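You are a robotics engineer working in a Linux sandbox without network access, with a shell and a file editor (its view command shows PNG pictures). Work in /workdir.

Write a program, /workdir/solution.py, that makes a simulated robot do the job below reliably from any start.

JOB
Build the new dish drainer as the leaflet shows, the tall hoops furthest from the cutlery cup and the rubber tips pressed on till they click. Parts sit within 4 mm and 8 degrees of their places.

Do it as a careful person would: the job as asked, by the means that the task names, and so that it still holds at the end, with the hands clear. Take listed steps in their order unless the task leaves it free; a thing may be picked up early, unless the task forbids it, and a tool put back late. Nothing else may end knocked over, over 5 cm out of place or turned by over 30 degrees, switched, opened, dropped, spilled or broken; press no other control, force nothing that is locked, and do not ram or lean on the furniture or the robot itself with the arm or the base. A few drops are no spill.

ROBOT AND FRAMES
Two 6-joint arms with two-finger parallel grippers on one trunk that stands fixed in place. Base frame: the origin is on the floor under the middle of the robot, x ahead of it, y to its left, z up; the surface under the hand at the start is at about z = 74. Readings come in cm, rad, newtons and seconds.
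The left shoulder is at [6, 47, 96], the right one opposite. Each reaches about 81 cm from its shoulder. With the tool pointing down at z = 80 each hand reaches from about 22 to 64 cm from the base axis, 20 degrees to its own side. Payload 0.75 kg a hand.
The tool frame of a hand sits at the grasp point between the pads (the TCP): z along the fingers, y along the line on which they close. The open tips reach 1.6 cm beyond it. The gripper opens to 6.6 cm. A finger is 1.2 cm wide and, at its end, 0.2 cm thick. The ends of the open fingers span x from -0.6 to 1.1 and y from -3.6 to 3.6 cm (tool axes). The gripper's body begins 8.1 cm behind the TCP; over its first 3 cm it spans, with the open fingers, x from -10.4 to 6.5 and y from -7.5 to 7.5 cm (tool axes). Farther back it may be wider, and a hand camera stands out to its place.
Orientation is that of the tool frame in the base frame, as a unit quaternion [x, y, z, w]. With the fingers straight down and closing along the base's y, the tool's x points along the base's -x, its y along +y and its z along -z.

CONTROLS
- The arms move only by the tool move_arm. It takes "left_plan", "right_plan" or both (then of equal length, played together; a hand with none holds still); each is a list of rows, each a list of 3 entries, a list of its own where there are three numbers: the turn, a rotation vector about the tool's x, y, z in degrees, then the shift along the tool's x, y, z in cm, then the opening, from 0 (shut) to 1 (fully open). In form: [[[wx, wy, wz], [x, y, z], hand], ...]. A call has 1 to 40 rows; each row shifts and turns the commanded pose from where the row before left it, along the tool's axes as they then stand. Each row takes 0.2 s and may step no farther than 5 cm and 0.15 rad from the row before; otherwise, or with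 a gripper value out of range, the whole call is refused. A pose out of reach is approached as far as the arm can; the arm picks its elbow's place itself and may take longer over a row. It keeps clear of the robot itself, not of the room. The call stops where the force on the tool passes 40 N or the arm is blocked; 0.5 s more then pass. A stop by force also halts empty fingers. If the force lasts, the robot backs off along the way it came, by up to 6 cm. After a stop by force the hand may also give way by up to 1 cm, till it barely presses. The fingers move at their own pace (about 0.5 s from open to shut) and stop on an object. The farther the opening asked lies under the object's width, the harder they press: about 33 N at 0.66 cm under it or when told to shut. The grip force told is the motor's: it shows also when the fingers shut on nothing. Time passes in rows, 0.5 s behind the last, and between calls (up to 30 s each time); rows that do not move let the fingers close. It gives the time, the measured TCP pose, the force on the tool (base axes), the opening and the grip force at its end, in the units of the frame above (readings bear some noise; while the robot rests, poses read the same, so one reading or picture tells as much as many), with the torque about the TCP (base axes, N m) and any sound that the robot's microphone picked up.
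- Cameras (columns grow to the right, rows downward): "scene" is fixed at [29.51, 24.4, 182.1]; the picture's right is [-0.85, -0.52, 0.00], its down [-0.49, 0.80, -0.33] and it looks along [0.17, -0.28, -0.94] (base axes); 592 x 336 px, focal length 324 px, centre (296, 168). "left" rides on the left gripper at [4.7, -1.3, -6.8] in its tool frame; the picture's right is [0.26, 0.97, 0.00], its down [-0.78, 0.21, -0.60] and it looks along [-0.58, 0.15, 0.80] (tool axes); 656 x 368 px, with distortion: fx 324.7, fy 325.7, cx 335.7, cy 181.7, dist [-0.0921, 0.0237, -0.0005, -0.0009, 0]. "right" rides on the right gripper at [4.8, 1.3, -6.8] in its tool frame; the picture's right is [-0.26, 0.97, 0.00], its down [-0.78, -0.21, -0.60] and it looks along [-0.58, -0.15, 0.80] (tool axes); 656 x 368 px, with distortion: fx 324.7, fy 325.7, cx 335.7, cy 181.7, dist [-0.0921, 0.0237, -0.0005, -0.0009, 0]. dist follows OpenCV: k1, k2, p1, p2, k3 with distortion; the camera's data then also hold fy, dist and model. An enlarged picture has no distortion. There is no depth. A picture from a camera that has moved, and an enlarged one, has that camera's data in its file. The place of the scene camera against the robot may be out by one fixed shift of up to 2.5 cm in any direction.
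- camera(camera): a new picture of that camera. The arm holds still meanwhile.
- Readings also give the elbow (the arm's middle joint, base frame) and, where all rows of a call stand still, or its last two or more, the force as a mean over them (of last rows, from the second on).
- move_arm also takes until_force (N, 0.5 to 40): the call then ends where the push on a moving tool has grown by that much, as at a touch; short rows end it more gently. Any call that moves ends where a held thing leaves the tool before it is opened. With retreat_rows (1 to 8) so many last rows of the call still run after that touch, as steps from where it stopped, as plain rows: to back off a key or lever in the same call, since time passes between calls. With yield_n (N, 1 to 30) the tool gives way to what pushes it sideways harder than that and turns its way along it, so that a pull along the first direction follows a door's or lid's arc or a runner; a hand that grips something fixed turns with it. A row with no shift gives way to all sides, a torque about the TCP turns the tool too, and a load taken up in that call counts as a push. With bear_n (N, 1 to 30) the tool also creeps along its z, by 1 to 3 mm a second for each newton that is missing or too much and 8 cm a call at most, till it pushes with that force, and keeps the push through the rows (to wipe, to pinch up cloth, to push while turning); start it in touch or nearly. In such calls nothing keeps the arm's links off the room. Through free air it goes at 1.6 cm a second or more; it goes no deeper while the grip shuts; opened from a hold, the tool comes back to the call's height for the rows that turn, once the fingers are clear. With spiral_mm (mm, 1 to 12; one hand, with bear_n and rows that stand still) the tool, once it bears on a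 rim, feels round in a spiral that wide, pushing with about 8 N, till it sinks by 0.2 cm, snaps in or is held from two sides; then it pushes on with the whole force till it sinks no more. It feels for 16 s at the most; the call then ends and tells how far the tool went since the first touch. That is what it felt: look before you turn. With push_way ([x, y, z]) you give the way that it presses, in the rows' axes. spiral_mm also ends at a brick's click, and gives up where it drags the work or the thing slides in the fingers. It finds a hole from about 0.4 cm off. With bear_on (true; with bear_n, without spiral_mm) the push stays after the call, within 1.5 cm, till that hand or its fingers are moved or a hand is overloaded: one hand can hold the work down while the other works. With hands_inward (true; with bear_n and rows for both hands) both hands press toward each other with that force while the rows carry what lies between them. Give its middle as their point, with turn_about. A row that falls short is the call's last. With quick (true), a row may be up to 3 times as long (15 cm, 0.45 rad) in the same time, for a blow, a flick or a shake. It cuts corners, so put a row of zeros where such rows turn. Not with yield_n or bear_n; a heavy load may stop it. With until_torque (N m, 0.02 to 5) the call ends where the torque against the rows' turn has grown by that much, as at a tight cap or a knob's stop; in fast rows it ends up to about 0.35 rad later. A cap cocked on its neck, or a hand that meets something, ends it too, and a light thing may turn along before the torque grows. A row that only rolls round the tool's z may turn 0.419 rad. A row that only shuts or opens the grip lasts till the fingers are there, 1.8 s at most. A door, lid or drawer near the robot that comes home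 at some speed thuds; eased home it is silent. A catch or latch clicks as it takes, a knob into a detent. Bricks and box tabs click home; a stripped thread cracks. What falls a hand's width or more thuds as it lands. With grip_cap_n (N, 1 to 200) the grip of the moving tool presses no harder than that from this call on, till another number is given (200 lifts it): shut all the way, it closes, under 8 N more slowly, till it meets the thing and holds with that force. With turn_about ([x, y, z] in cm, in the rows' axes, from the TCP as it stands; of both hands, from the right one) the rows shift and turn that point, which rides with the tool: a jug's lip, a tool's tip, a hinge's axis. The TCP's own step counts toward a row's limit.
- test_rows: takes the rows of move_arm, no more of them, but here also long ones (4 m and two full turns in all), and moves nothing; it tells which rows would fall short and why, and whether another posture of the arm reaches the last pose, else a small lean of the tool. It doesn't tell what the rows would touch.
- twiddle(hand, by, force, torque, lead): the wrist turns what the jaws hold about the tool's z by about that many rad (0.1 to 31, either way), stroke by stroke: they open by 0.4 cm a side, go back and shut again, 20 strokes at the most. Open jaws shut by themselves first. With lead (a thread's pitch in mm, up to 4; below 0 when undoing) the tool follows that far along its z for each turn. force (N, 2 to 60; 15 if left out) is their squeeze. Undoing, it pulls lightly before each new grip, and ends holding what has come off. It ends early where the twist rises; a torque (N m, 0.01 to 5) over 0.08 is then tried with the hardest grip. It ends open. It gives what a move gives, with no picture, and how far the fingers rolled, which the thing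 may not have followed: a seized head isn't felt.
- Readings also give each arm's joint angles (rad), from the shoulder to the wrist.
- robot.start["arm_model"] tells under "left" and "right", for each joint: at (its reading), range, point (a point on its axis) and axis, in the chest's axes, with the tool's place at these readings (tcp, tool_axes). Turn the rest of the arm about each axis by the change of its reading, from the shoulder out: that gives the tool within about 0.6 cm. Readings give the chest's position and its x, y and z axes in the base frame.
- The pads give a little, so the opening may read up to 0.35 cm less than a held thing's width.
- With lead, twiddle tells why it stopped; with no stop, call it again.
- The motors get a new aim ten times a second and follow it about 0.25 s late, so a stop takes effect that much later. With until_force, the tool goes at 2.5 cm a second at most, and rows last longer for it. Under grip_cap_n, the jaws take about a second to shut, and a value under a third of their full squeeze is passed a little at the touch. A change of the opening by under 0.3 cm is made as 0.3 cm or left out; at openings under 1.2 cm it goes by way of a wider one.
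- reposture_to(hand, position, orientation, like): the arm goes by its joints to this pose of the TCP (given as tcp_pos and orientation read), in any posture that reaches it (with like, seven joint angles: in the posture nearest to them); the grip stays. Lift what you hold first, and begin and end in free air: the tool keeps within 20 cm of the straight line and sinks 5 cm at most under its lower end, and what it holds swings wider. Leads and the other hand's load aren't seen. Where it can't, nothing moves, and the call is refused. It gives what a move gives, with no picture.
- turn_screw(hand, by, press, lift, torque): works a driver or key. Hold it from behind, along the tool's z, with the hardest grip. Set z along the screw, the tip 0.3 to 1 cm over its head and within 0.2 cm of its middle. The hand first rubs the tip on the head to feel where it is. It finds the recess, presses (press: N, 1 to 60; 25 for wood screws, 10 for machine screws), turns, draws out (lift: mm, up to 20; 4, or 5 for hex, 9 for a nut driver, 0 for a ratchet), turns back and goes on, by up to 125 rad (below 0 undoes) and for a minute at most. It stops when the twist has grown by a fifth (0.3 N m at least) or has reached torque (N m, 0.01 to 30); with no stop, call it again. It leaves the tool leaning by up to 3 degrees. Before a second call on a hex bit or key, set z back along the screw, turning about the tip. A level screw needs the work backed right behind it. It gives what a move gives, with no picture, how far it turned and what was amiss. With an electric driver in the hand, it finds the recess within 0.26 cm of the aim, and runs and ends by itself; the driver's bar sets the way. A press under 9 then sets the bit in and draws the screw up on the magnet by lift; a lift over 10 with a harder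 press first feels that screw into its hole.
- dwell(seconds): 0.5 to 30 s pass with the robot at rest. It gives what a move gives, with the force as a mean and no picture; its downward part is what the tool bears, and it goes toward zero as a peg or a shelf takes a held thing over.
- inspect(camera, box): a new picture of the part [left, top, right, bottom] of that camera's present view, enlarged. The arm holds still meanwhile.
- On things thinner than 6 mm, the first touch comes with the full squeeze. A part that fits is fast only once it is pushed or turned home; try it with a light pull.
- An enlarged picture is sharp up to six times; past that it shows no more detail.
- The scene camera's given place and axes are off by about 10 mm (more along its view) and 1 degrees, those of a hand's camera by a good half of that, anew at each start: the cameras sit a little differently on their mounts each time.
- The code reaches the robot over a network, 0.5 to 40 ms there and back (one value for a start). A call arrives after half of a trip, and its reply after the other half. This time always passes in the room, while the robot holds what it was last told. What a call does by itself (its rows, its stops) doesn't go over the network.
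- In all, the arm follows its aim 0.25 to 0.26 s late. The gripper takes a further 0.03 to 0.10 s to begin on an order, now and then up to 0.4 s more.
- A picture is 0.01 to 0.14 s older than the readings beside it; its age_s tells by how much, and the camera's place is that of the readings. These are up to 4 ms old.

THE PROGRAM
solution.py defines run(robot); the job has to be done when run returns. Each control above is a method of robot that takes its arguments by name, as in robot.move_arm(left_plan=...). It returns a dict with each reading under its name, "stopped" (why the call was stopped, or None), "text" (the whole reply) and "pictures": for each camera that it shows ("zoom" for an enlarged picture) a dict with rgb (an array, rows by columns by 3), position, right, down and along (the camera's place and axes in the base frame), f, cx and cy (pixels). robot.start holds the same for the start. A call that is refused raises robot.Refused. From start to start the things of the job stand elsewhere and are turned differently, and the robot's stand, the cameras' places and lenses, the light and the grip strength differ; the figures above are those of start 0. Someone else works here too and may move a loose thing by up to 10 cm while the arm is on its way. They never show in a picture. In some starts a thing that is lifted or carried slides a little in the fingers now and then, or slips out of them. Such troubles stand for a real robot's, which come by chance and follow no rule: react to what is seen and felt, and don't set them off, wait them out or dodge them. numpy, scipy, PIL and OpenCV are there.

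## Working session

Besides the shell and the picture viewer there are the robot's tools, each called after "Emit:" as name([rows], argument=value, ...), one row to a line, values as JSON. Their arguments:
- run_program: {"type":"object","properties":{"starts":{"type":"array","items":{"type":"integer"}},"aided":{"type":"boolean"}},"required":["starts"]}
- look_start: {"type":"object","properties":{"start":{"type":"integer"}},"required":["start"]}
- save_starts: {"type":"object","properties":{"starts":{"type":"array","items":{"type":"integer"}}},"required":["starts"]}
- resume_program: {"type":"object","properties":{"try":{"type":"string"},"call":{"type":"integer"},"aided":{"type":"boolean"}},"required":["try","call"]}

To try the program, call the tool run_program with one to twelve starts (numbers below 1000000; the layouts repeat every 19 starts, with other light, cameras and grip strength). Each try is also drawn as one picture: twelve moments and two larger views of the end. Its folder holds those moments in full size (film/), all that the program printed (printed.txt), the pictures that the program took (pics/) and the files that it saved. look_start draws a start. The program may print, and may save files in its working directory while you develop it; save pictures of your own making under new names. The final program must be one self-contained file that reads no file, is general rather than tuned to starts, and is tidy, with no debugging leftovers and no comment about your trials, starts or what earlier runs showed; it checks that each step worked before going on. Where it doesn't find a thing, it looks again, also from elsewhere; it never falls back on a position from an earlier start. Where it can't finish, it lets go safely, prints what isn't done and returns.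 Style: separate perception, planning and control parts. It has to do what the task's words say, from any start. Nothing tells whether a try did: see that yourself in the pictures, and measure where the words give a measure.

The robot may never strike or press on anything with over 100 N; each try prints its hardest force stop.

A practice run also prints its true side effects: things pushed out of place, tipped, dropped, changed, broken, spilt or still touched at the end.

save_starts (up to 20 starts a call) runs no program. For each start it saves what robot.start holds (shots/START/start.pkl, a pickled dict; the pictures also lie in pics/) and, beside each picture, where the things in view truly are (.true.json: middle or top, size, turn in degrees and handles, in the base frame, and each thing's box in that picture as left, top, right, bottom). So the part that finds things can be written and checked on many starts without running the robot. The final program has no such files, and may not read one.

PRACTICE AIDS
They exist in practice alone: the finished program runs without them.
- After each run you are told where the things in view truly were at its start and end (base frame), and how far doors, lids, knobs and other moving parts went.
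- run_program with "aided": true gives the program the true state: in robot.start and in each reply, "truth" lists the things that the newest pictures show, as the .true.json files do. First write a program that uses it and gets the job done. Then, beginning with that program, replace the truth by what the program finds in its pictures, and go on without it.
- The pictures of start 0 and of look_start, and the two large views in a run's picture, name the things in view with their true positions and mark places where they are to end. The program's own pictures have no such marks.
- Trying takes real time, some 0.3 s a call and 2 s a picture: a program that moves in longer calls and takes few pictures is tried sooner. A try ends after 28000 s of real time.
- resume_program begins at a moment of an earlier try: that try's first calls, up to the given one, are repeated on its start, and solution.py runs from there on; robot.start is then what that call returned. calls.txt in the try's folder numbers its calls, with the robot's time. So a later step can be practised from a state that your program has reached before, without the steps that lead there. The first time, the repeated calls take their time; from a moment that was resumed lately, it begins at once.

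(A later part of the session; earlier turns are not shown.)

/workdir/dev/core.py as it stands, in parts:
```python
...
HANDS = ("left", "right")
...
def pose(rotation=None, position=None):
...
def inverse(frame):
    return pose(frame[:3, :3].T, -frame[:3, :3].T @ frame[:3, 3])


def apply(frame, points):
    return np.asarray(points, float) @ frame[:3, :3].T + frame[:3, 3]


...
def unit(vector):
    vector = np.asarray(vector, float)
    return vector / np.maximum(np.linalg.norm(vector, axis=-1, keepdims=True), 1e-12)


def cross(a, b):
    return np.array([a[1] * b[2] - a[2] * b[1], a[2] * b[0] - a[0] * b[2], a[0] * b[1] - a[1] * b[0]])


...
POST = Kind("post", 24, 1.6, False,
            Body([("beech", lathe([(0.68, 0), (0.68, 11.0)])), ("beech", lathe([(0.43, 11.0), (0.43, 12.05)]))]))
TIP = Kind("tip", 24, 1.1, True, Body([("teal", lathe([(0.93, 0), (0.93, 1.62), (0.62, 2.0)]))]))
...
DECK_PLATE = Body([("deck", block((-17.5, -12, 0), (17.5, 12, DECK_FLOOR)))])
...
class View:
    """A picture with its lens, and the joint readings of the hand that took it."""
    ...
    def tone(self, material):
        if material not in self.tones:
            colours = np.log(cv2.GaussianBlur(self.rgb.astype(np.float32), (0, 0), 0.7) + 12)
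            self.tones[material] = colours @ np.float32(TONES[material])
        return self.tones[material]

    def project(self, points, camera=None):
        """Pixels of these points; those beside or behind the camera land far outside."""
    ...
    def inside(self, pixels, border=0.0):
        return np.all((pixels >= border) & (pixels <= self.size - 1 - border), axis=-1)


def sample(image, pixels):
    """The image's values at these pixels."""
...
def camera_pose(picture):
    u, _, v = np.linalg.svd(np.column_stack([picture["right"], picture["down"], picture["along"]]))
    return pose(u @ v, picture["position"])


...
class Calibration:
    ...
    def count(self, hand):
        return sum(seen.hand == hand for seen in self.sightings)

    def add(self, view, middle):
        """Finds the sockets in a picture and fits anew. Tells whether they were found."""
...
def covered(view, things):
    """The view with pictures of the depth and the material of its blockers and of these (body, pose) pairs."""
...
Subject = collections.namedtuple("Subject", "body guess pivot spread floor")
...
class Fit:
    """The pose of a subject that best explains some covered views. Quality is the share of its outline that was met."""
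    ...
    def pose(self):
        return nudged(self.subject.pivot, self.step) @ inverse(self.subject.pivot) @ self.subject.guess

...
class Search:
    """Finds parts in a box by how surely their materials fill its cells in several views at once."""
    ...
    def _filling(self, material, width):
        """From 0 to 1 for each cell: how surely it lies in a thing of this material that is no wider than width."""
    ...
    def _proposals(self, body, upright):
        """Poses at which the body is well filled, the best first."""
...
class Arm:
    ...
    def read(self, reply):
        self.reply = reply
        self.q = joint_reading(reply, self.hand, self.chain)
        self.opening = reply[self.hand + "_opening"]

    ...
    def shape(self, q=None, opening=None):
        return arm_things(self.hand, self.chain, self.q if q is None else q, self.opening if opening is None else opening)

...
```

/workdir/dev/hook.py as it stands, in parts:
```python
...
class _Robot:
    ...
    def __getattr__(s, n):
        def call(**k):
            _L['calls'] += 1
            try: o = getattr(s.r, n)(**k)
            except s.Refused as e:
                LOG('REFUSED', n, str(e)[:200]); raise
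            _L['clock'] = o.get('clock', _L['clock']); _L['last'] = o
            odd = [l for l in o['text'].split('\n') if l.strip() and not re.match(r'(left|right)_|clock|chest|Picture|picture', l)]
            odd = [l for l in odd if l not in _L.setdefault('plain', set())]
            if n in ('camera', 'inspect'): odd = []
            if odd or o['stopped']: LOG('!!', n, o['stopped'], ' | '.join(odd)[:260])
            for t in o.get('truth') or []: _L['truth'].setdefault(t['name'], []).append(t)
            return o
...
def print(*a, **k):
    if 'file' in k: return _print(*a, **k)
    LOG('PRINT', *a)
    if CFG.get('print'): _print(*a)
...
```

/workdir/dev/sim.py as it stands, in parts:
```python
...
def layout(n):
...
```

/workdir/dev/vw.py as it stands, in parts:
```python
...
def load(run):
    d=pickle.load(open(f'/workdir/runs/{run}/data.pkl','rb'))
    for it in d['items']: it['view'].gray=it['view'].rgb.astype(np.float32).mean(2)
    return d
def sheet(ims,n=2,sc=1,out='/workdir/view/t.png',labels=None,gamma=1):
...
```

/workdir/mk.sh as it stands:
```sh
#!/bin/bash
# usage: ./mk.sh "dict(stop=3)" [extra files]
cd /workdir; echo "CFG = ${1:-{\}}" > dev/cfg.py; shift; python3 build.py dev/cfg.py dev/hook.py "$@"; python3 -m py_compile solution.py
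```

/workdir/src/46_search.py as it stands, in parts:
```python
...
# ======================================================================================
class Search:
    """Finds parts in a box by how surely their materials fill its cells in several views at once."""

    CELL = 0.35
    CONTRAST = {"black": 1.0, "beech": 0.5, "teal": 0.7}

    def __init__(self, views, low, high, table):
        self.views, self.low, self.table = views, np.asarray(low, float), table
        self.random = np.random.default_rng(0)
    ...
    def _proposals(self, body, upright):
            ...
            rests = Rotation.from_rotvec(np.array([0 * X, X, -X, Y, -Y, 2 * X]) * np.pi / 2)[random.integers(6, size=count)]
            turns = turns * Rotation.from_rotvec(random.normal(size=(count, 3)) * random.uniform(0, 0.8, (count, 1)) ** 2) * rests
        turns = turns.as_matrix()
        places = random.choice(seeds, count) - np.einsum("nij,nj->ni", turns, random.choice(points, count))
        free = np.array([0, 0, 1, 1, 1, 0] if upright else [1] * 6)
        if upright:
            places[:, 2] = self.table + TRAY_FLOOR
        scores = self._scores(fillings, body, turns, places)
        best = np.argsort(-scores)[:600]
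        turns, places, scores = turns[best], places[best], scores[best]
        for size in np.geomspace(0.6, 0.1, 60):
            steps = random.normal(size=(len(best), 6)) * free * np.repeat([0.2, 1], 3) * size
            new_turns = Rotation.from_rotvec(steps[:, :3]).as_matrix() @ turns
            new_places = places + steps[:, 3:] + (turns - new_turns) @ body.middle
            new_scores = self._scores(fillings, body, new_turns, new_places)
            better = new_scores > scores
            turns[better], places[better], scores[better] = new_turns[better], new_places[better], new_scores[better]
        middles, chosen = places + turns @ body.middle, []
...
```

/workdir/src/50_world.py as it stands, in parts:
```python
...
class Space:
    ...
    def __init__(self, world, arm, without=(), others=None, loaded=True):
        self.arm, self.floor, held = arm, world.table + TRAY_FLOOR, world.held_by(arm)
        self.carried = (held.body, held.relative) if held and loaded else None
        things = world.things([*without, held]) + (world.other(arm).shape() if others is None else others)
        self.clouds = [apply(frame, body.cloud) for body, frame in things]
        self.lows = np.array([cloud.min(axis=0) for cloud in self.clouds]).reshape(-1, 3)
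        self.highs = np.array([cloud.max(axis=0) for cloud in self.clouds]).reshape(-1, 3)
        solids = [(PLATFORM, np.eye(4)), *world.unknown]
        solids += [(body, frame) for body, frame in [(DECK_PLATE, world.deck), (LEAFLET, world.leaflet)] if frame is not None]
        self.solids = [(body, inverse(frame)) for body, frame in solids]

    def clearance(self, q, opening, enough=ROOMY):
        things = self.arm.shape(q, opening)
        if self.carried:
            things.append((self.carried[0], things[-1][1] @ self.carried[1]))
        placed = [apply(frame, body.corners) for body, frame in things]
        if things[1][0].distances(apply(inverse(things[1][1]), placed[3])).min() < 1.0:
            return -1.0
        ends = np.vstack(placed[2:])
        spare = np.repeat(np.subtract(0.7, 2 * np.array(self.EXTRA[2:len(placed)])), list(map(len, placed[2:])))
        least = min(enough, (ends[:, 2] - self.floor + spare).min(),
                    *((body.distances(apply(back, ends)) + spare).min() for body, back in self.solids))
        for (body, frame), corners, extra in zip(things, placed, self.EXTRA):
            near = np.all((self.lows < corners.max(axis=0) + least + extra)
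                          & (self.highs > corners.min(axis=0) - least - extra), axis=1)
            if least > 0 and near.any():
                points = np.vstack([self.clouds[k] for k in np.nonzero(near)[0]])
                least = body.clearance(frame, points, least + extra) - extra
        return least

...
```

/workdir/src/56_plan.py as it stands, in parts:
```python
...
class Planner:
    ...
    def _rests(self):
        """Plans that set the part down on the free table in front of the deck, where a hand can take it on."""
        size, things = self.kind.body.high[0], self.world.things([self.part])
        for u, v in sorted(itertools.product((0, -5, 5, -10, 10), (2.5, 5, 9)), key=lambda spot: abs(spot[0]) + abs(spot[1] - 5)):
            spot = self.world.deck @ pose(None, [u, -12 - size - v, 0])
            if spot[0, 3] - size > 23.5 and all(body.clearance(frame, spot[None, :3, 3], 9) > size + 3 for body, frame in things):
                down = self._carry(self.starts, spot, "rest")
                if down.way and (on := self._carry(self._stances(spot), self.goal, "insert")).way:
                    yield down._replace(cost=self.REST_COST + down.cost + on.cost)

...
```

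```bash
cd /workdir/runs/020_start5; head -c 5000 log.txt | cut -c1-260; tail -5 calls.txt | cut -c1-300; ls . dbg
```

```text
   2    3   !! move_arm None left joints allow a turn about the tool's z of: [3.316, -2.618]
   2    3  = park left ->  
   4    6   !! move_arm None right joints allow a turn about the tool's z of: [2.793, -3.316]
   4    6  = park right ->  
   4    6  > calibrate 
   5   11   !! move_arm None left joints allow a turn about the tool's z of: [1.222, -4.712]
   7   19   !! move_arm None left joints allow a turn about the tool's z of: [5.411, -0.524]
   9   22   !! move_arm None left joints allow a turn about the tool's z of: [4.538, -1.396]
  11   24   !! move_arm None left joints allow a turn about the tool's z of: [4.014, -1.92]
  13   29   !! move_arm None left joints allow a turn about the tool's z of: [1.396, -4.538]
  15   33   !! move_arm None left joints allow a turn about the tool's z of: [1.047, -5.061]
  17   36   !! move_arm None left joints allow a turn about the tool's z of: [0.349, -5.585]
  19   39   !! move_arm None left joints allow a turn about the tool's z of: [2.618, -3.316]
  21   43   !! move_arm None left joints allow a turn about the tool's z of: [4.363, -1.745]
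  23   46   !! move_arm None left joints allow a turn about the tool's z of: [4.712, -1.222]
  25   49    !! move_arm None left joints allow a turn about the tool's z of: [3.316, -2.793]
  25   49   = park left ->  
  26   52   !! move_arm None right joints allow a turn about the tool's z of: [2.269, -3.665]
  28   57   !! move_arm None right joints allow a turn about the tool's z of: [5.061, -0.873]
  30   60   !! move_arm None right joints allow a turn about the tool's z of: [4.189, -1.745]
  32   63   !! move_arm None right joints allow a turn about the tool's z of: [5.411, -0.698]
  34   71   !! move_arm None right joints allow a turn about the tool's z of: [1.396, -4.538]
  36   73   !! move_arm None right joints allow a turn about the tool's z of: [1.396, -4.712]
  38   76   !! move_arm None right joints allow a turn about the tool's z of: [1.92, -4.014]
  40   81   !! move_arm None right joints allow a turn about the tool's z of: [4.363, -1.571]
  42   86   !! move_arm None right joints allow a turn about the tool's z of: [2.618, -3.316]
  44   93   !! move_arm None right joints allow a turn about the tool's z of: [5.76, -0.349]
  46  100   !! move_arm None right joints allow a turn about the tool's z of: [2.269, -3.665]
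  48  104   !! move_arm None right joints allow a turn about the tool's z of: [3.84, -2.094]
  50  107   !! move_arm None right joints allow a turn about the tool's z of: [2.793, -3.316]
  52  111    !! move_arm None right joints allow a turn about the tool's z of: [2.618, -3.316]
  52  111   = park right ->  
  52  111  > survey 
  53  115   !! move_arm None left joints allow a turn about the tool's z of: [1.047, -4.887]
  55  119   !! move_arm None left joints allow a turn about the tool's z of: [0.175, -5.76]
  57  122   !! move_arm None left joints allow a turn about the tool's z of: [1.047, -4.887]
  59  128   !! move_arm None left joints allow a turn about the tool's z of: [2.793, -3.142]
  61  131   !! move_arm None left joints allow a turn about the tool's z of: [3.665, -2.269]
  63  133   !! move_arm None left joints allow a turn about the tool's z of: [2.793, -3.142]
  64  133   find handle 2 of 2 [34.82 22.77 74.52 h-180 l0.2] [50.19 22.91 74.60 h0 l0.1] 
  64  133   find tall hoop 4 of 4 [50.15 31.51 74.53 h-180 l0.4] [50.08 40.11 74.53 h-180 l0.3] [34.69 39.96 74.45 h-180 l0.1] [34.75 31.38 74.47 h-180 l0.1] 
  64  133   find low hoop 4 of 4 [34.72 35.66 74.48 h-180 l0.2] [50.11 35.80 74.54 h-180 l0.3] [50.16 27.21 74.54 h1 l0.2] [34.80 27.10 74.46 h0 l0.5] 
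  65  138   !! move_arm None right joints allow a turn about the tool's z of: [3.316, -2.618]
  67  143   !! move_arm None right joints allow a turn about the tool's z of: [0.524, -5.585]
  69  147   !! move_arm None right joints allow a turn about the tool's z of: [1.92, -4.014]
  71  153   !! move_arm None right joints allow a turn about the tool's z of: [5.76, -0.349]
  73  159   !! move_arm None right joints allow a turn about the tool's z of: [2.443, -3.491]
  75  163   !! move_arm None right joints allow a turn about the tool's z of: [4.363, -1.745]
  76  163   find cup 1 of 1 [40.13 -30.19 74.47 h178 l0.5] 
  76  163   find sponge dish 1 of 1 [36.06 -42.11 74.33 h-3 l1.2] 
  76  163   find divider 1 of 1 [45.10 -42.50 74.41 h88 l0.4] 
  76  163   find post 3 of 3 [52.19 -34.27 74.44 h65 l0.5] [52.50 -28.81 74.43 h64 l0.3] [51.92 -39.77 74.44 h-109 l0.4] 
  76  163   find tip 2 of 3 [28.17 -38.64 74.42 h-74 l0.1] [28.44 -33.16 74.41 h119 l0.0] 001_find
  77  172   !! move_arm None right joints allow a turn about the tool's z of: [2.269, -3.665]
  79  175   !! move_arm stopped in row 12 (right hand): the arm was blocked; the commanded pose is now the measured one right joints allow a turn about the tool's z of: [4.014, -1.92] | the right forearm leant on something, up to 44 N | stops so far: 1 | stopp
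75 163.2 s move_arm
76 163.2 s camera
77 171.6 s move_arm
78 171.6 s camera
79 174.7 s move_arm
.:
calls.txt
dbg
film
film.png
log.txt
pics
printed.txt
search_001.pkl
solution.py

dbg:
001_find.jpg
```

```bash
cd /workdir/runs/020_start5; ls film; python3 - <<'E'
import cv2,numpy as np,glob
a=cv2.imread('dbg/001_find.jpg'); a=np.vstack([a[:,:1476],a[:,1476:]])
f=sorted(glob.glob('film/*'))
b=[cv2.imread(x) for x in f[-2:]]; b=np.hstack([cv2.resize(x,(738,int(738*x.shape[0]/x.shape[1]))) for x in b])
cv2.imwrite('/workdir/view/t.png',np.vstack([a,b]))
E
```

```text
00_0s.png
01_19s.png
02_33s.png
03_46s.png
04_57s.png
05_71s.png
06_93s.png
07_107s.png
08_122s.png
09_138s.png
10_159s.png
11_175s.png
```

View /workdir/view/t.png

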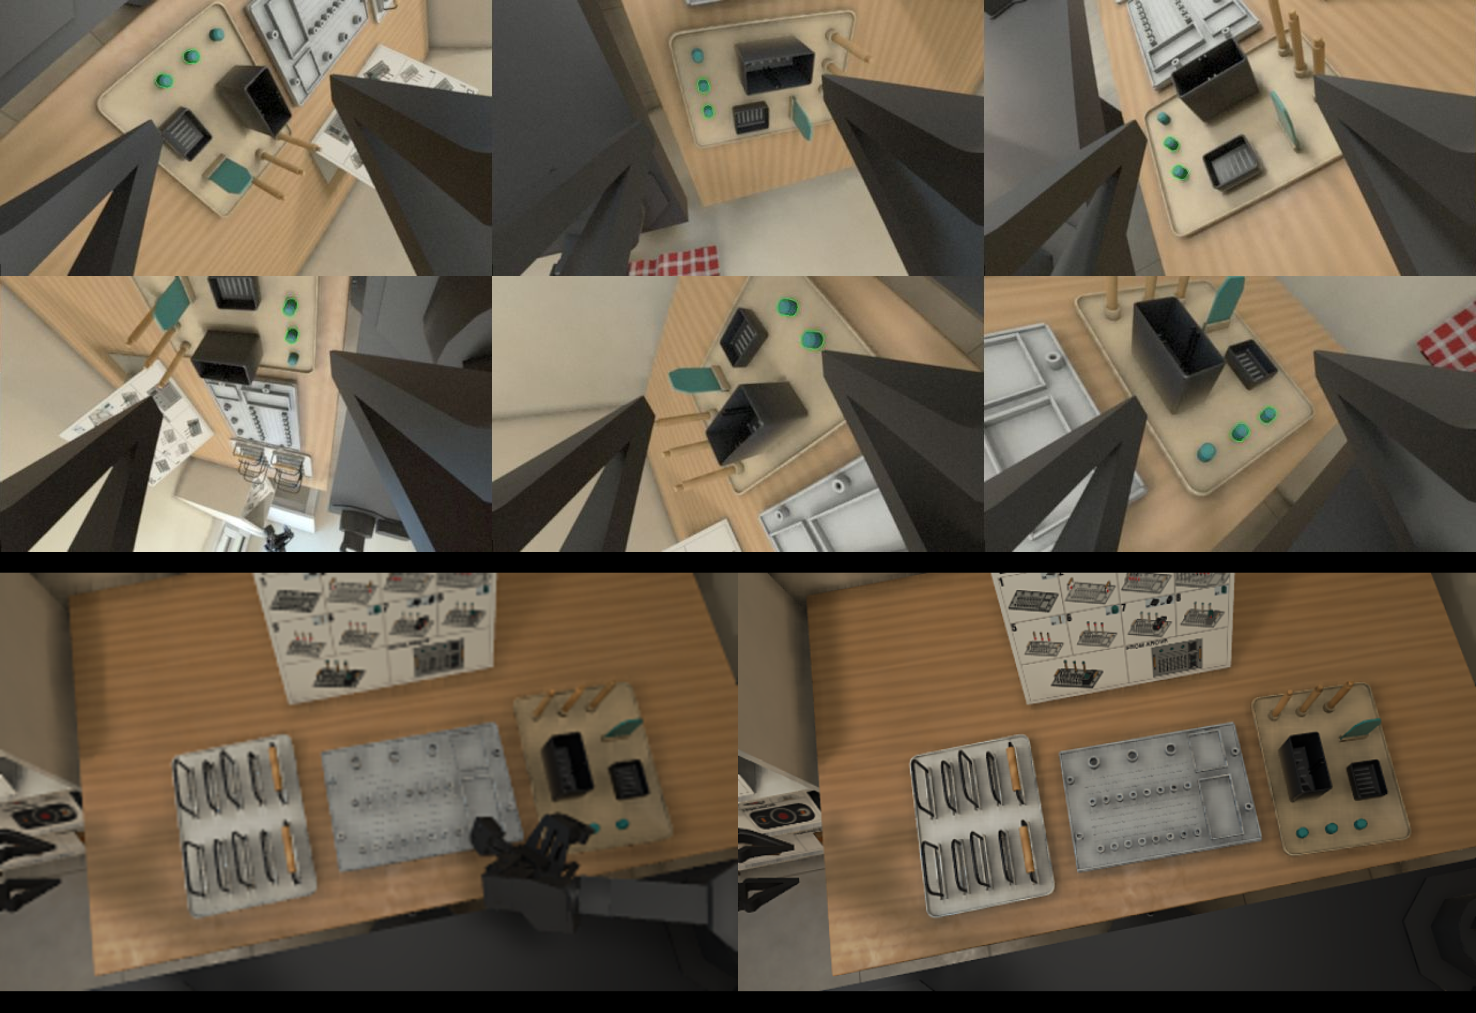

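```bash
cd /workdir/dev; cat > dbg3.py <<'E'
from vw import *
ims=[]
for n in range(19):
    s=pickle.load(open(f'/workdir/shots/{n}/start.pkl','rb')); p=s['pictures']['scene']; v=View(p,None,None); v.pose=camera_pose(p)
    xs,ys=np.meshgrid(np.arange(110,-40,-.6),np.arange(110,-110,-.6),indexing='ij')
    px=v.project(np.stack([xs,ys,0*xs+74],-1)); im=sample(v.rgb,px).copy(); im[~v.inside(px)]=0
    for y in (-80,-60,60,80): cv2.line(im,(int((110-y)/.6),0),(int((110-y)/.6),250),(0,255,255) if abs(y)==60 else (255,0,0),1)
    cv2.line(im,(0,150),(366,150),(0,255,255),1)
    ims.append(im)
sheet(ims,4,1,gamma=.7)
E
python3 dbg3.py
```

```text
(no output)
```

View /workdir/view/t.png

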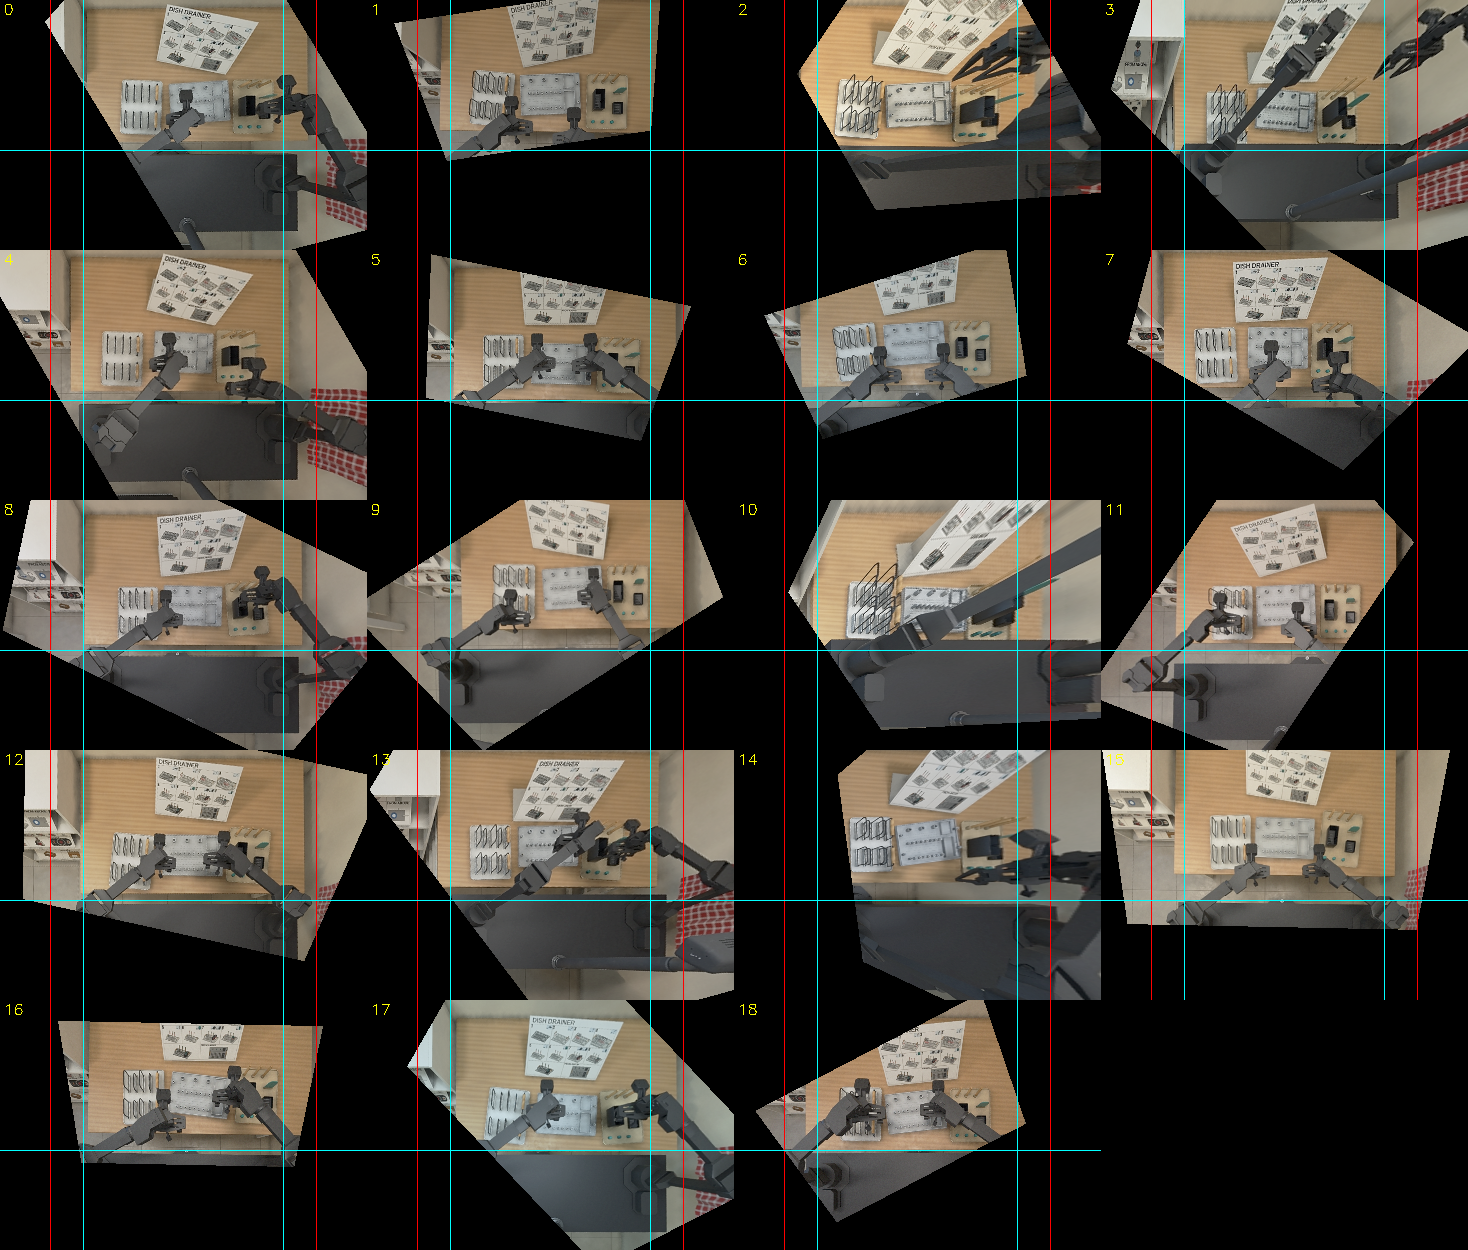

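```bash
cd /workdir/dev; cat > dbg3.py <<'E'
from vw import *
import sim
ims=[];L=[]
for n in (0,1,2,3,4,7,8,9,11,12,13,15,17,14):
    s=pickle.load(open(f'/workdir/shots/{n}/start.pkl','rb')); p=s['pictures']['scene']; v=View(p,None,None); v.pose=camera_pose(p)
    D=sim.layout(n).world.deck; st=.3
    xs,ys=np.meshgrid(np.arange(22,-32,-st),np.arange(25,-85,-st),indexing='ij')
    px=v.project(np.stack([xs+D[0,3],ys+D[1,3],0*xs+74],-1)); im=sample(v.rgb,px).copy(); im[~v.inside(px)]=0
    for y in (-50,-60,-70): cv2.line(im,(int((25-y)/st),0),(int((25-y)/st),40),(0,255,255),1)
    for x in (-15,-20,-25): cv2.line(im,(0,int((22-x)/st)),(60,int((22-x)/st)),(0,255,255),1)
    c=apply(D,DECK_PLATE.box[[0,2,6,4]])-D[:3,3]
    cv2.polylines(im,[np.c_[(25-c[:,1])/st,(22-c[:,0])/st].astype(np.int32)],True,(255,0,0))
    ims.append(im); L.append('%d %.0f %.0f'%(n,*D[:2,3]))
sheet(ims,4,1,gamma=.7,labels=L)
E
python3 dbg3.py
```

```text
(no output)
```

View /workdir/view/t.png

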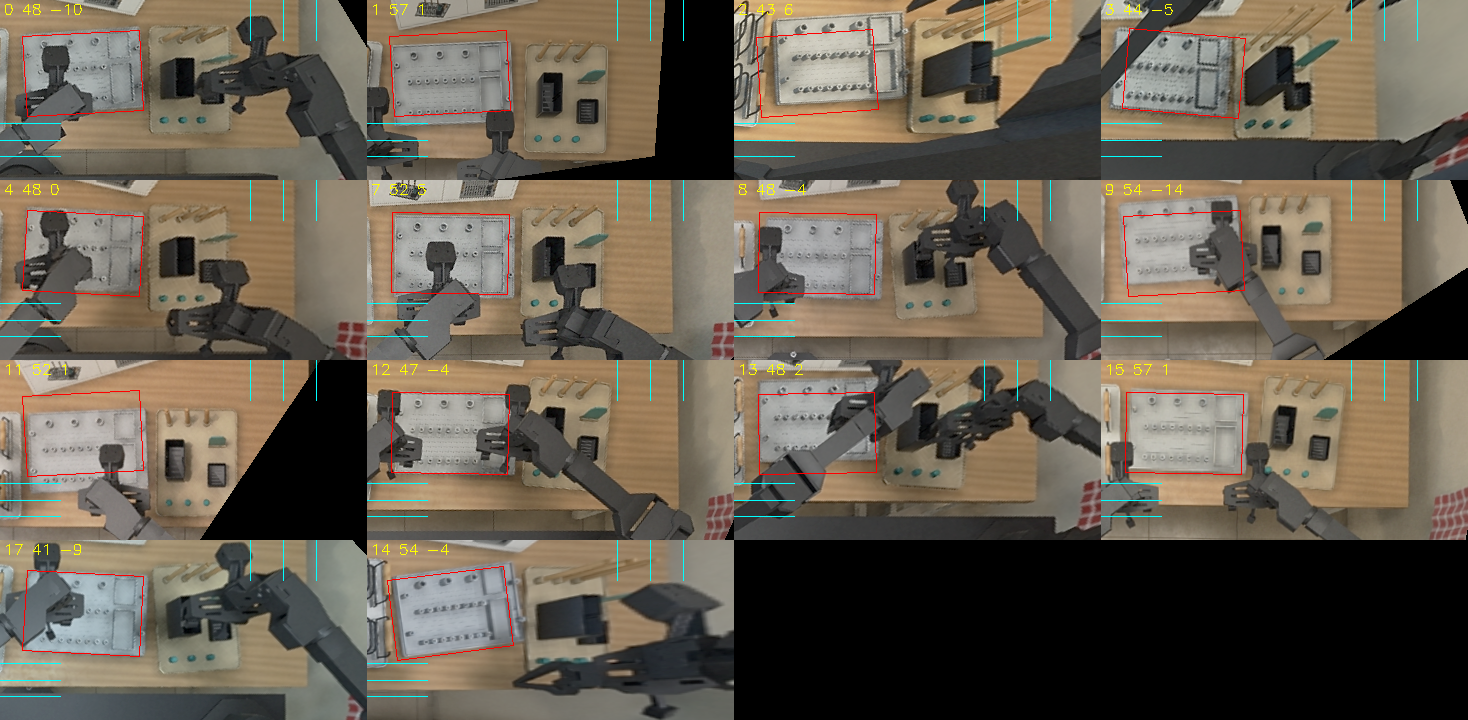

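```bash
cd /workdir; cat >> dev/vw.py <<'E'
import core
class _U(pickle.Unpickler):
    def persistent_load(s,k): return None if k=='robot' else eval(k,vars(core))
def unp(f): return _U(open(f if f[0]=='/' else '/workdir/runs/'+f,'rb')).load()
E
cd dev; cat > dbg3.py <<'E'
from vw import *
print([np.round(pickle.load(open(f'/workdir/shots/{n}/start.pkl','rb'))['pictures']['scene']['position']) for n in range(19)])
views,low,name,things=unp('020_start5/search_001.pkl')
s=Search(views,low,low+[40,34,14],low[2]); print(low)
for v in views: covered(v,things)
for g in s._proposals(TIP.body,True)[:8]:
    f=Fit(views,Subject(TIP.body,g,g,(0.03, 0.03, 0.08, 0.4, 0.4, 0.1),g[2,3])); print(g[:3,3],f.quality,f.doubt,f.pose[:3,3])
F=s._filling('teal',3.4)
for p in ([28.17,-38.64,75.4],[28.44,-33.16,75.4],[28.7,-27.7,75.4]):
    print(F[tuple(((p-low)/.35+.5).astype(int))],[np.round(sample(v.tone('teal'),v.project(np.array([p,np.add(p,[-2.5,0,-1])]))),2) for v in views],[v.rgb[tuple(np.clip(v.project(np.array(p)).astype(int)[::-1],0,367))] for v in views])
E
python3 dbg3.py
```

```text
[array([ 30.,  24., 182.]), array([ 22.,   1., 177.]), array([  6.,  82., 143.]), array([-55., 103., 186.]), array([ 30.,  39., 182.]), array([ 19.,   8., 183.]), array([ 28.,  -0., 180.]), array([ 21.,  27., 179.]), array([ 16.,  13., 179.]), array([ 11., -28., 216.]), array([-22., 103., 127.]), array([ 18., -34., 207.]), array([  6.,  11., 218.]), array([-18.,  92., 221.]), array([ 34.,  76., 142.]), array([ 16.,   7., 218.]), array([ 17.,  -2., 180.]), array([ 18.,  21., 181.]), array([ 17.,  -3., 180.])]
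[ 18.44 -50.83  74.04]
[ 28.   -38.63  74.44] 0.8692307692307693 0.11915279981463812 [ 28.16 -38.65  74.41]
[ 28.63 -33.08  74.44] 0.873015873015873 0.1183069251872757 [ 28.45 -33.17  74.4 ]
0.8955224 [array([ 1.35, -0.25], dtype=float32), array([ 1.46, -0.27], dtype=float32), array([ 1.35, -0.21], dtype=float32), array([ 1.38, -0.24], dtype=float32), array([ 1.45, -0.25], dtype=float32), array([ 1.38, -0.28], dtype=float32)] [array([ 51, 112, 102], dtype=uint8), array([39, 94, 89], dtype=uint8), array([44, 97, 87], dtype=uint8), array([164, 144, 106], dtype=uint8), array([124, 107,  79], dtype=uint8), array([90, 85, 66], dtype=uint8)]
0.8955224 [array([ 1.35, -0.26], dtype=float32), array([ 1.56, -0.23], dtype=float32), array([ 1.44, -0.22], dtype=float32), array([ 1.39, -0.23], dtype=float32), array([ 1.49, -0.25], dtype=float32), array([ 1.48, -0.27], dtype=float32)] [array([44, 99, 90], dtype=uint8), array([33, 85, 79], dtype=uint8), array([37, 91, 79], dtype=uint8), array([161, 141, 106], dtype=uint8), array([94, 83, 63], dtype=uint8), array([36, 89, 83], dtype=uint8)]
0.87719303 [array([ 1.42, -0.24], dtype=float32), array([ 1.52, -0.24], dtype=float32), array([ 1.38, -0.22], dtype=float32), array([ 1.28, -0.24], dtype=float32), array([-0.08, -0.15], dtype=float32), array([ 1.44, -0.26], dtype=float32)] [array([29, 75, 65], dtype=uint8), array([34, 86, 79], dtype=uint8), array([28, 76, 66], dtype=uint8), array([177, 156, 117], dtype=uint8), array([104,  92,  65], dtype=uint8), array([41, 98, 90], dtype=uint8)]
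```

```bash
cd /workdir; python3 - <<'E'
def sub(f,a,b):
    s=open('src/'+f).read(); assert s.count(a)==1,(f,a,s.count(a)); open('src/'+f,'w').write(s.replace(a,b))
sub('46_search.py','''        best = np.argsort(-scores)[:600]
''','''        best = spread_out(places + turns @ body.middle, scores, 600)
''')
sub('46_search.py','''class Search:''','''def spread_out(places, scores, count, cell=2.0, most=20):
    """Indices of the best scores, with no more than most of them from one cell of space."""
    order = np.argsort(-scores)
    cells = np.floor(places[order] / cell) @ [1, 1e3, 1e6]
    grouped = np.argsort(cells, kind="stable")
    ranks = np.arange(len(cells)) - np.searchsorted(cells[grouped], cells[grouped])
    return order[np.sort(grouped[ranks < most])[:count]]


class Search:''')
sub('50_world.py','''        self.solids = [(body, inverse(frame)) for body, frame in solids]
''','''        self.solids = [(body, inverse(frame)) for body, frame in solids]
        middle = 0 if world.leaflet is None else world.leaflet[1, 3]
        self.walls = np.clip([middle - 60, middle + 60], [-62, 57], [-57, 62]) if middle else (-57, 57)
''')
sub('50_world.py','''        ends = np.vstack(placed[2:])
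''','''        ends, across = np.vstack(placed[2:]), np.vstack(placed[1:])[:, 1]
''')
sub('50_world.py','''        least = min(enough, (ends[:, 2] - self.floor + spare).min(),
''','''        least = min(enough, (ends[:, 2] - self.floor + spare).min(), across.min() - self.walls[0], self.walls[1] - across.max(),
''')
sub('56_plan.py','''(2.5, 5, 9)), key=lambda spot: abs(spot[0]) + abs(spot[1] - 5)):''','''(2.5, 4)), key=lambda spot: abs(spot[0]) - spot[1]):''')
sub('56_plan.py','''            if spot[0, 3] - size > 23.5 and all(''','''            if spot[0, 3] - size > self.world.leaflet[0, 3] - 19 and all(''')
s=open('dev/hook.py').read()
s=s.replace("clock|chest|Picture|picture'","clock|chest|Picture|picture|(left|right) joints allow'").replace("' | '.join(odd)[:260])","' | '.join(odd)[:260], [o.get(h + '_joint angles') for h in HANDS] if o['stopped'] or 'leant' in o['text'] else '')")
open('dev/hook.py','w').write(s)
E
cat > dev/ed.py <<'E'
def sub(f,a,b):
    f='/workdir/'+(f if '/' in f else 'src/'+f)
    s=open(f).read(); assert s.count(a)==1,(f,a,s.count(a)); open(f,'w').write(s.replace(a,b))
E
./mk.sh "dict(stop=4,keepsearch=1)"; cd dev; python3 dbg3.py | sed -n 3,6p | cut -c1-100
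```

```text
[ 27.95 -38.63  74.44] 0.8740157480314961 0.11874948303485082 [ 28.16 -38.64  74.41]
[ 28.38 -32.95  74.44] 0.88 0.12002018277657035 [ 28.44 -33.16  74.41]
[ 28.88 -27.62  74.44] 0.6981132075471698 0.12120763646069514 [ 28.73 -27.67  74.41]
0.8955224 [array([ 1.35, -0.25], dtype=float32), array([ 1.46, -0.27], dtype=float32), array([ 1.35,
```

Emit:
run_program(starts=[5])

```text
start 5: the program ran to its end; ended at 239 s after 115 calls; force stops 0; side effects: none; picture: runs/021_start5/film.png
truly, at the start (base frame, cm): drainer deck middle [40.9, -3.0, 75.5], turned -91.0 degrees; tall plate hoop middle [50.0, 40.0, 79.3], turned -90.0 degrees; tall plate hoop middle [34.7, 31.3, 79.3], turned -90.0 degrees; tall plate hoop middle [50.1, 31.4, 79.3], turned -90.0 degrees; tall plate hoop middle [34.6, 39.9, 79.3], turned -90.0 degrees; low saucer hoop middle [50.0, 35.7, 77.6], turned -90.0 degrees; low saucer hoop middle [34.7, 27.0, 77.6], turned -90.0 degrees; low saucer hoop middle [50.1, 27.1, 77.6], turned -90.0 degrees; low saucer hoop middle [34.6, 35.6, 77.6], turned -90.0 degrees; beech drainer handle middle [50.1, 22.8, 77.4], turned -90.0 degrees; beech drainer handle middle [34.7, 22.7, 77.4], turned -90.0 degrees; beech glass post middle [52.2, -28.9, 80.4], turned -93.0 degrees; beech glass post middle [51.9, -34.4, 80.4], turned -93.0 degrees; beech glass post middle [51.7, -39.9, 80.4], turned -93.0 degrees; black cutlery cup middle [39.8, -30.3, 78.4], turned -93.0 degrees; teal cutlery divider middle [44.7, -42.6, 79.3], turned -93.0 degrees
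truly, at the end (base frame, cm): drainer deck middle [40.9, -3.0, 75.5], turned -91.0 degrees; tall plate hoop middle [50.0, 40.0, 79.3], turned -90.0 degrees; tall plate hoop middle [34.7, 31.3, 79.3], turned -90.0 degrees; tall plate hoop middle [50.1, 31.4, 79.3], turned -90.0 degrees; tall plate hoop middle [34.6, 39.9, 79.3], turned -90.0 degrees; low saucer hoop middle [50.0, 35.7, 77.6], turned -90.0 degrees; low saucer hoop middle [34.7, 27.0, 77.6], turned -90.0 degrees; low saucer hoop middle [50.1, 27.1, 77.6], turned -90.0 degrees; low saucer hoop middle [34.6, 35.6, 77.6], turned -90.0 degrees; beech drainer handle middle [50.1, 22.8, 77.4], turned -90.0 degrees; beech drainer handle middle [34.7, 22.7, 77.4], turned -90.0 degrees; beech glass post middle [52.2, -28.9, 80.4], turned -93.0 degrees; beech glass post middle [51.9, -34.4, 80.4], turned -93.0 degrees; beech glass post middle [51.7, -39.9, 80.4], turned -93.0 degrees; black cutlery cup middle [39.8, -30.3, 78.4], turned -93.0 degrees; teal cutlery divider middle [44.7, -42.6, 79.3], turned -93.0 degrees
Traceback (most recent call last):
  File "solution.py", line 2176, in run
    else: _run(robot)
          ~~~~^^^^^^^
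  File "solution.py", line 2026, in run
    Job(robot).run()
    ~~~~~~~~~~~~~~^^
  File "solution.py", line 2015, in run
    self.survey()
    ~~~~~~~~~~~^^
  File "solution.py", line 2086, in g
    try: r = f(self, *a, **k)
             ~^^^^^^^^^^^^^^^
  File "solution.py", line 1960, in survey
    raise Trouble("not found: " + ", ".join(kind.name for kind in self.missing()))
<run_path>.Trouble: not found: post
```

```bash
cd /workdir/runs/021_start5; grep -v '^  *File\|^    ' log.txt | cut -c1-200 | head -30; cat > /workdir/dev/dbg3.py <<'E'
from vw import *
views,low,name,things=unp('021_start5/search_001.pkl')
s=Search(views,low,low+[40,34,14],low[2]); print(low,name)
kind=POST
for v in views: covered(v,things)
for g in s._proposals(kind.body,True)[:8]:
    f=Fit(views,Subject(kind.body,g,g,(0.03, 0.03, 0.08, 0.4, 0.4, 0.1),g[2,3]+1.7)); print(g[:3,3],f.quality,f.doubt,f.pose[:3,3])
E
cd /workdir/dev; python3 dbg3.py; cat > /workdir/sh.py <<'E'
import sys,cv2,numpy as np,glob
# sh.py run idx... : stacks dbg pictures, 3 tiles a row
r=glob.glob('/workdir/runs/%s*'%sys.argv[1])[0]; T=[]
for a in sys.argv[2:]:
    f=glob.glob(r+'/dbg/%03d_*'%int(a))[0]; im=cv2.imread(f)
    for x in range(0,im.shape[1],492): t=im[:,x:x+492].copy(); cv2.putText(t,a,(3,14),0,.5,(0,255,255),1); T.append(t)
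n=min(3,len(T))
while len(T)%n: T.append(T[0]*0)
cv2.imwrite('/workdir/view/t.png',np.vstack([np.hstack(T[j:j+n]) for j in range(0,len(T),n)]))
E
python3 /workdir/sh.py 021 1
```

```text
   2    3  = park left ->  
   4    6  = park right ->  
   4    6  > calibrate 
  25   49   = park left ->  
  52  110   = park right ->  
  52  110  > survey 
  65  136   find handle 2 of 2 [34.85 22.73 74.49 h-180 l0.2] [50.25 22.85 74.54 h0 l0.3] 
  65  136   find tall hoop 4 of 4 [50.15 40.09 74.48 h-180 l0.3] [50.21 31.47 74.49 h-180 l0.2] [34.74 39.94 74.47 h-180 l0.3] [34.80 31.35 74.45 h0 l0.3] 
  65  136   find low hoop 4 of 4 [50.24 27.17 74.47 h-179 l0.3] [34.84 27.06 74.42 h0 l0.4] [34.77 35.69 74.42 h0 l0.6] [50.16 35.76 74.47 h0 l0.1] 
  77  161   find cup 1 of 1 [40.10 -30.27 74.41 h-2 l0.6] 
  77  161   find sponge dish 1 of 1 [35.98 -42.13 74.33 h178 l0.4] 
  77  161   find divider 1 of 1 [45.10 -42.61 74.37 h89 l0.7] 
  77  161   find post 2 of 3 [51.85 -39.81 74.45 h74 l0.1] [52.07 -34.35 74.44 h-139 l0.1] 001_find
  77  161   find tip 3 of 3 [28.41 -33.22 74.39 h25 l0.2] [28.12 -38.70 74.40 h-168 l0.1] [28.66 -27.76 74.42 h-116 l0.1] 
  91  201   find post 0 of 1 002_find
 103  219   find post 0 of 1 003_find
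 115  239   find post 0 of 1 004_find
 115  239  X survey not found: post 
 115  239  Traceback (most recent call last):
<run_path>.Trouble: not found: post

 115  239  END real 102
[ 18.43 -50.89  74.03] post
[ 51.91 -40.05  74.43] 0.5013698630136987 0.1101191337362398 [ 51.85 -39.82  74.45]
[ 52.02 -28.79  74.43] 0.375 0.10889764374746863 [ 52.36 -28.84  74.44]
[ 52.02 -34.4   74.43] 0.4420731707317073 0.11482021439513006 [ 52.06 -34.35  74.44]
[ 53.29 -17.29  74.43] 0.011363636363636364 0.37092037836308356 [ 53.35 -17.34  74.43]
[ 49.48 -22.34  74.43] 0.030379746835443037 0.2542578533742244 [ 49.47 -22.72  74.44]
[ 22.7  -37.13  74.43] 0.033112582781456956 0.29849431652866004 [ 22.6  -37.15  74.43]
[ 48.   -21.85  74.43] 0.03787878787878788 0.21755374646673464 [ 47.99 -22.36  74.44]
[ 22.41 -40.87  74.43] 0.03676470588235294 0.4044180226207997 [ 22.32 -40.81  74.43]
```

View /workdir/view/t.png

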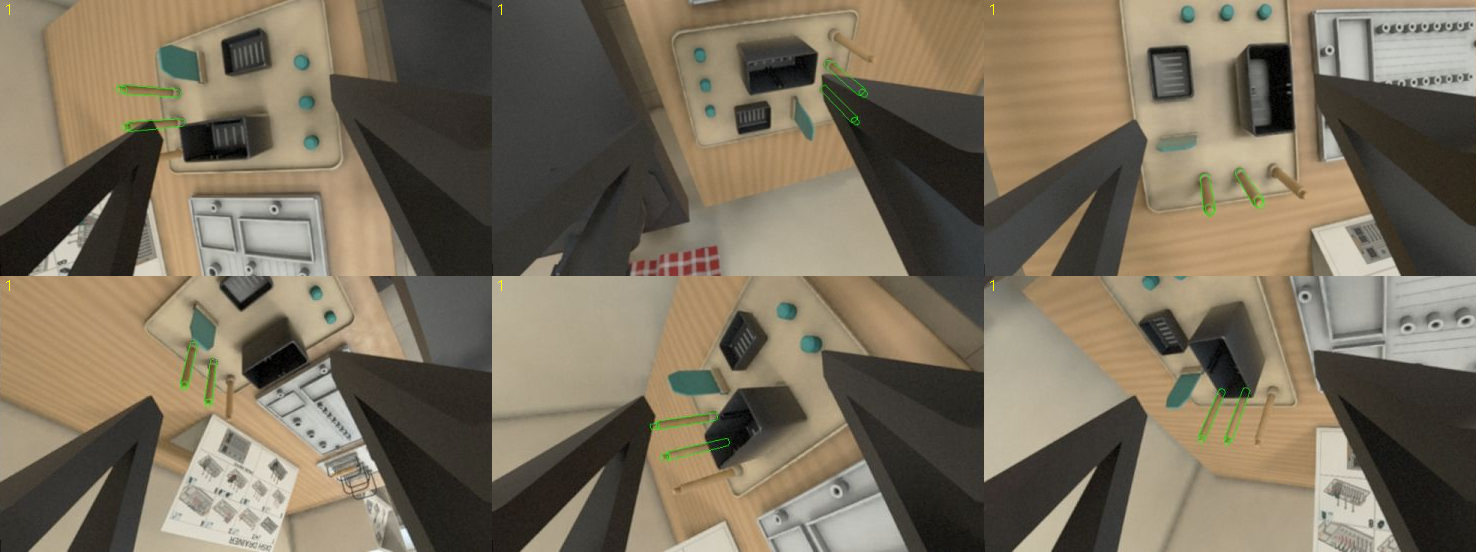

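```bash
cd /workdir/dev; cat > dbg3.py <<'E'
from vw import *
views,low,name,things=unp('021_start5/search_001.pkl')
P=np.array([52.36,-28.84,74.44]); ims=[]
for v in views:
    side=unit(cross(Z,P-v.pose[:3,3])); F=pose(np.column_stack([side,Z,cross(side,Z)]),P)
    xs,ys=np.meshgrid(np.arange(-3,3,.05),np.arange(13,0,-.05))
    im=sample(v.rgb,v.project(apply(F,np.stack([xs,ys,0*xs],-1)))); ims.append(im)
    l=np.log(im[40:100].astype(float)+12).mean(0); o=l[:25].mean(0)/2+l[-25:].mean(0)/2
    print(im[40:100,60].mean(0),np.exp(o)-12); print(' lum',(l-o).mean(1)[40:81:3]); print(' r-b',((l-o)@[1,0,-1])[40:81:3]); print(' r-g',((l-o)@[1,-1,0])[40:81:3])
sheet(ims,6,2)
E
python3 dbg3.py
```

```text
[12.43 11.    7.92] [13.62 11.01  7.96]
 lum [-0.01 -0.05 -0.03 -0.02 -0.02 -0.   -0.   -0.02 -0.03 -0.07 -0.08 -0.03 -0.   -0.01]
 r-b [-0.02 -0.03 -0.02 -0.03 -0.03 -0.05 -0.05 -0.04 -0.03 -0.03 -0.02 -0.03 -0.05 -0.03]
 r-g [-0.02 -0.02 -0.02 -0.03 -0.04 -0.05 -0.05 -0.04 -0.   -0.01 -0.02 -0.02 -0.03 -0.03]
[121.57  87.97  49.95] [137.02 101.67  63.36]
 lum [-0.02 -0.01 -0.07 -0.28 -0.3  -0.23 -0.19 -0.13 -0.08 -0.03  0.01  0.02  0.   -0.02]
 r-b [ 0.01 -0.01 -0.01  0.08  0.09  0.08  0.09  0.09  0.09  0.08  0.06  0.04  0.03  0.04]
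 r-g [ 0.01 -0.   -0.01  0.01  0.01  0.01  0.02  0.02  0.03  0.03  0.02  0.01  0.01  0.02]
[99.47 70.38 37.88] [158.31 118.79  77.26]
 lum [ 0.   -0.03 -0.31 -0.64 -0.63 -0.61 -0.55 -0.49 -0.41 -0.27 -0.18 -0.09 -0.03 -0.01]
 r-b [-0.03 -0.05  0.07  0.26  0.24  0.23  0.2   0.17  0.15  0.09  0.07  0.01 -0.03 -0.03]
 r-g [-0.02 -0.03  0.01  0.07  0.07  0.06  0.05  0.04  0.03  0.01  0.01 -0.01 -0.02 -0.02]
[95.17 65.68 32.3 ] [157.82 118.81  76.71]
 lum [-0.   -0.05 -0.24 -0.51 -0.65 -0.64 -0.6  -0.54 -0.47 -0.37 -0.23 -0.08  0.02  0.06]
 r-b [0.01 0.02 0.1  0.27 0.35 0.32 0.26 0.22 0.19 0.15 0.1  0.04 0.   0.  ]
 r-g [ 0.01  0.01  0.04  0.09  0.1   0.08  0.07  0.06  0.04  0.03  0.02  0.01 -0.   -0.  ]
[123.73  90.47  51.78] [140.98 104.41  63.74]
 lum [ 0.05  0.04 -0.16 -0.41 -0.37 -0.28 -0.19 -0.12 -0.07 -0.01  0.02  0.03 -0.01 -0.02]
 r-b [-0.   -0.02  0.05  0.17  0.13  0.09  0.06  0.05  0.04  0.02  0.   -0.01 -0.   -0.01]
 r-g [ 0.   -0.    0.02  0.05  0.03  0.02  0.02  0.01  0.01  0.   -0.   -0.01 -0.   -0.  ]
[135.9   99.4   57.32] [154.97 113.81  69.99]
 lum [-0.01 -0.01 -0.16 -0.35 -0.32 -0.24 -0.18 -0.12 -0.07 -0.04 -0.01  0.01  0.01 -0.01]
 r-b [-0.01 -0.03  0.02  0.12  0.08  0.06  0.06  0.04  0.03  0.02 -0.   -0.01 -0.    0.01]
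 r-g [-0.01 -0.01 -0.01  0.01  0.    0.    0.    0.   -0.   -0.   -0.   -0.01 -0.01  0.  ]
```

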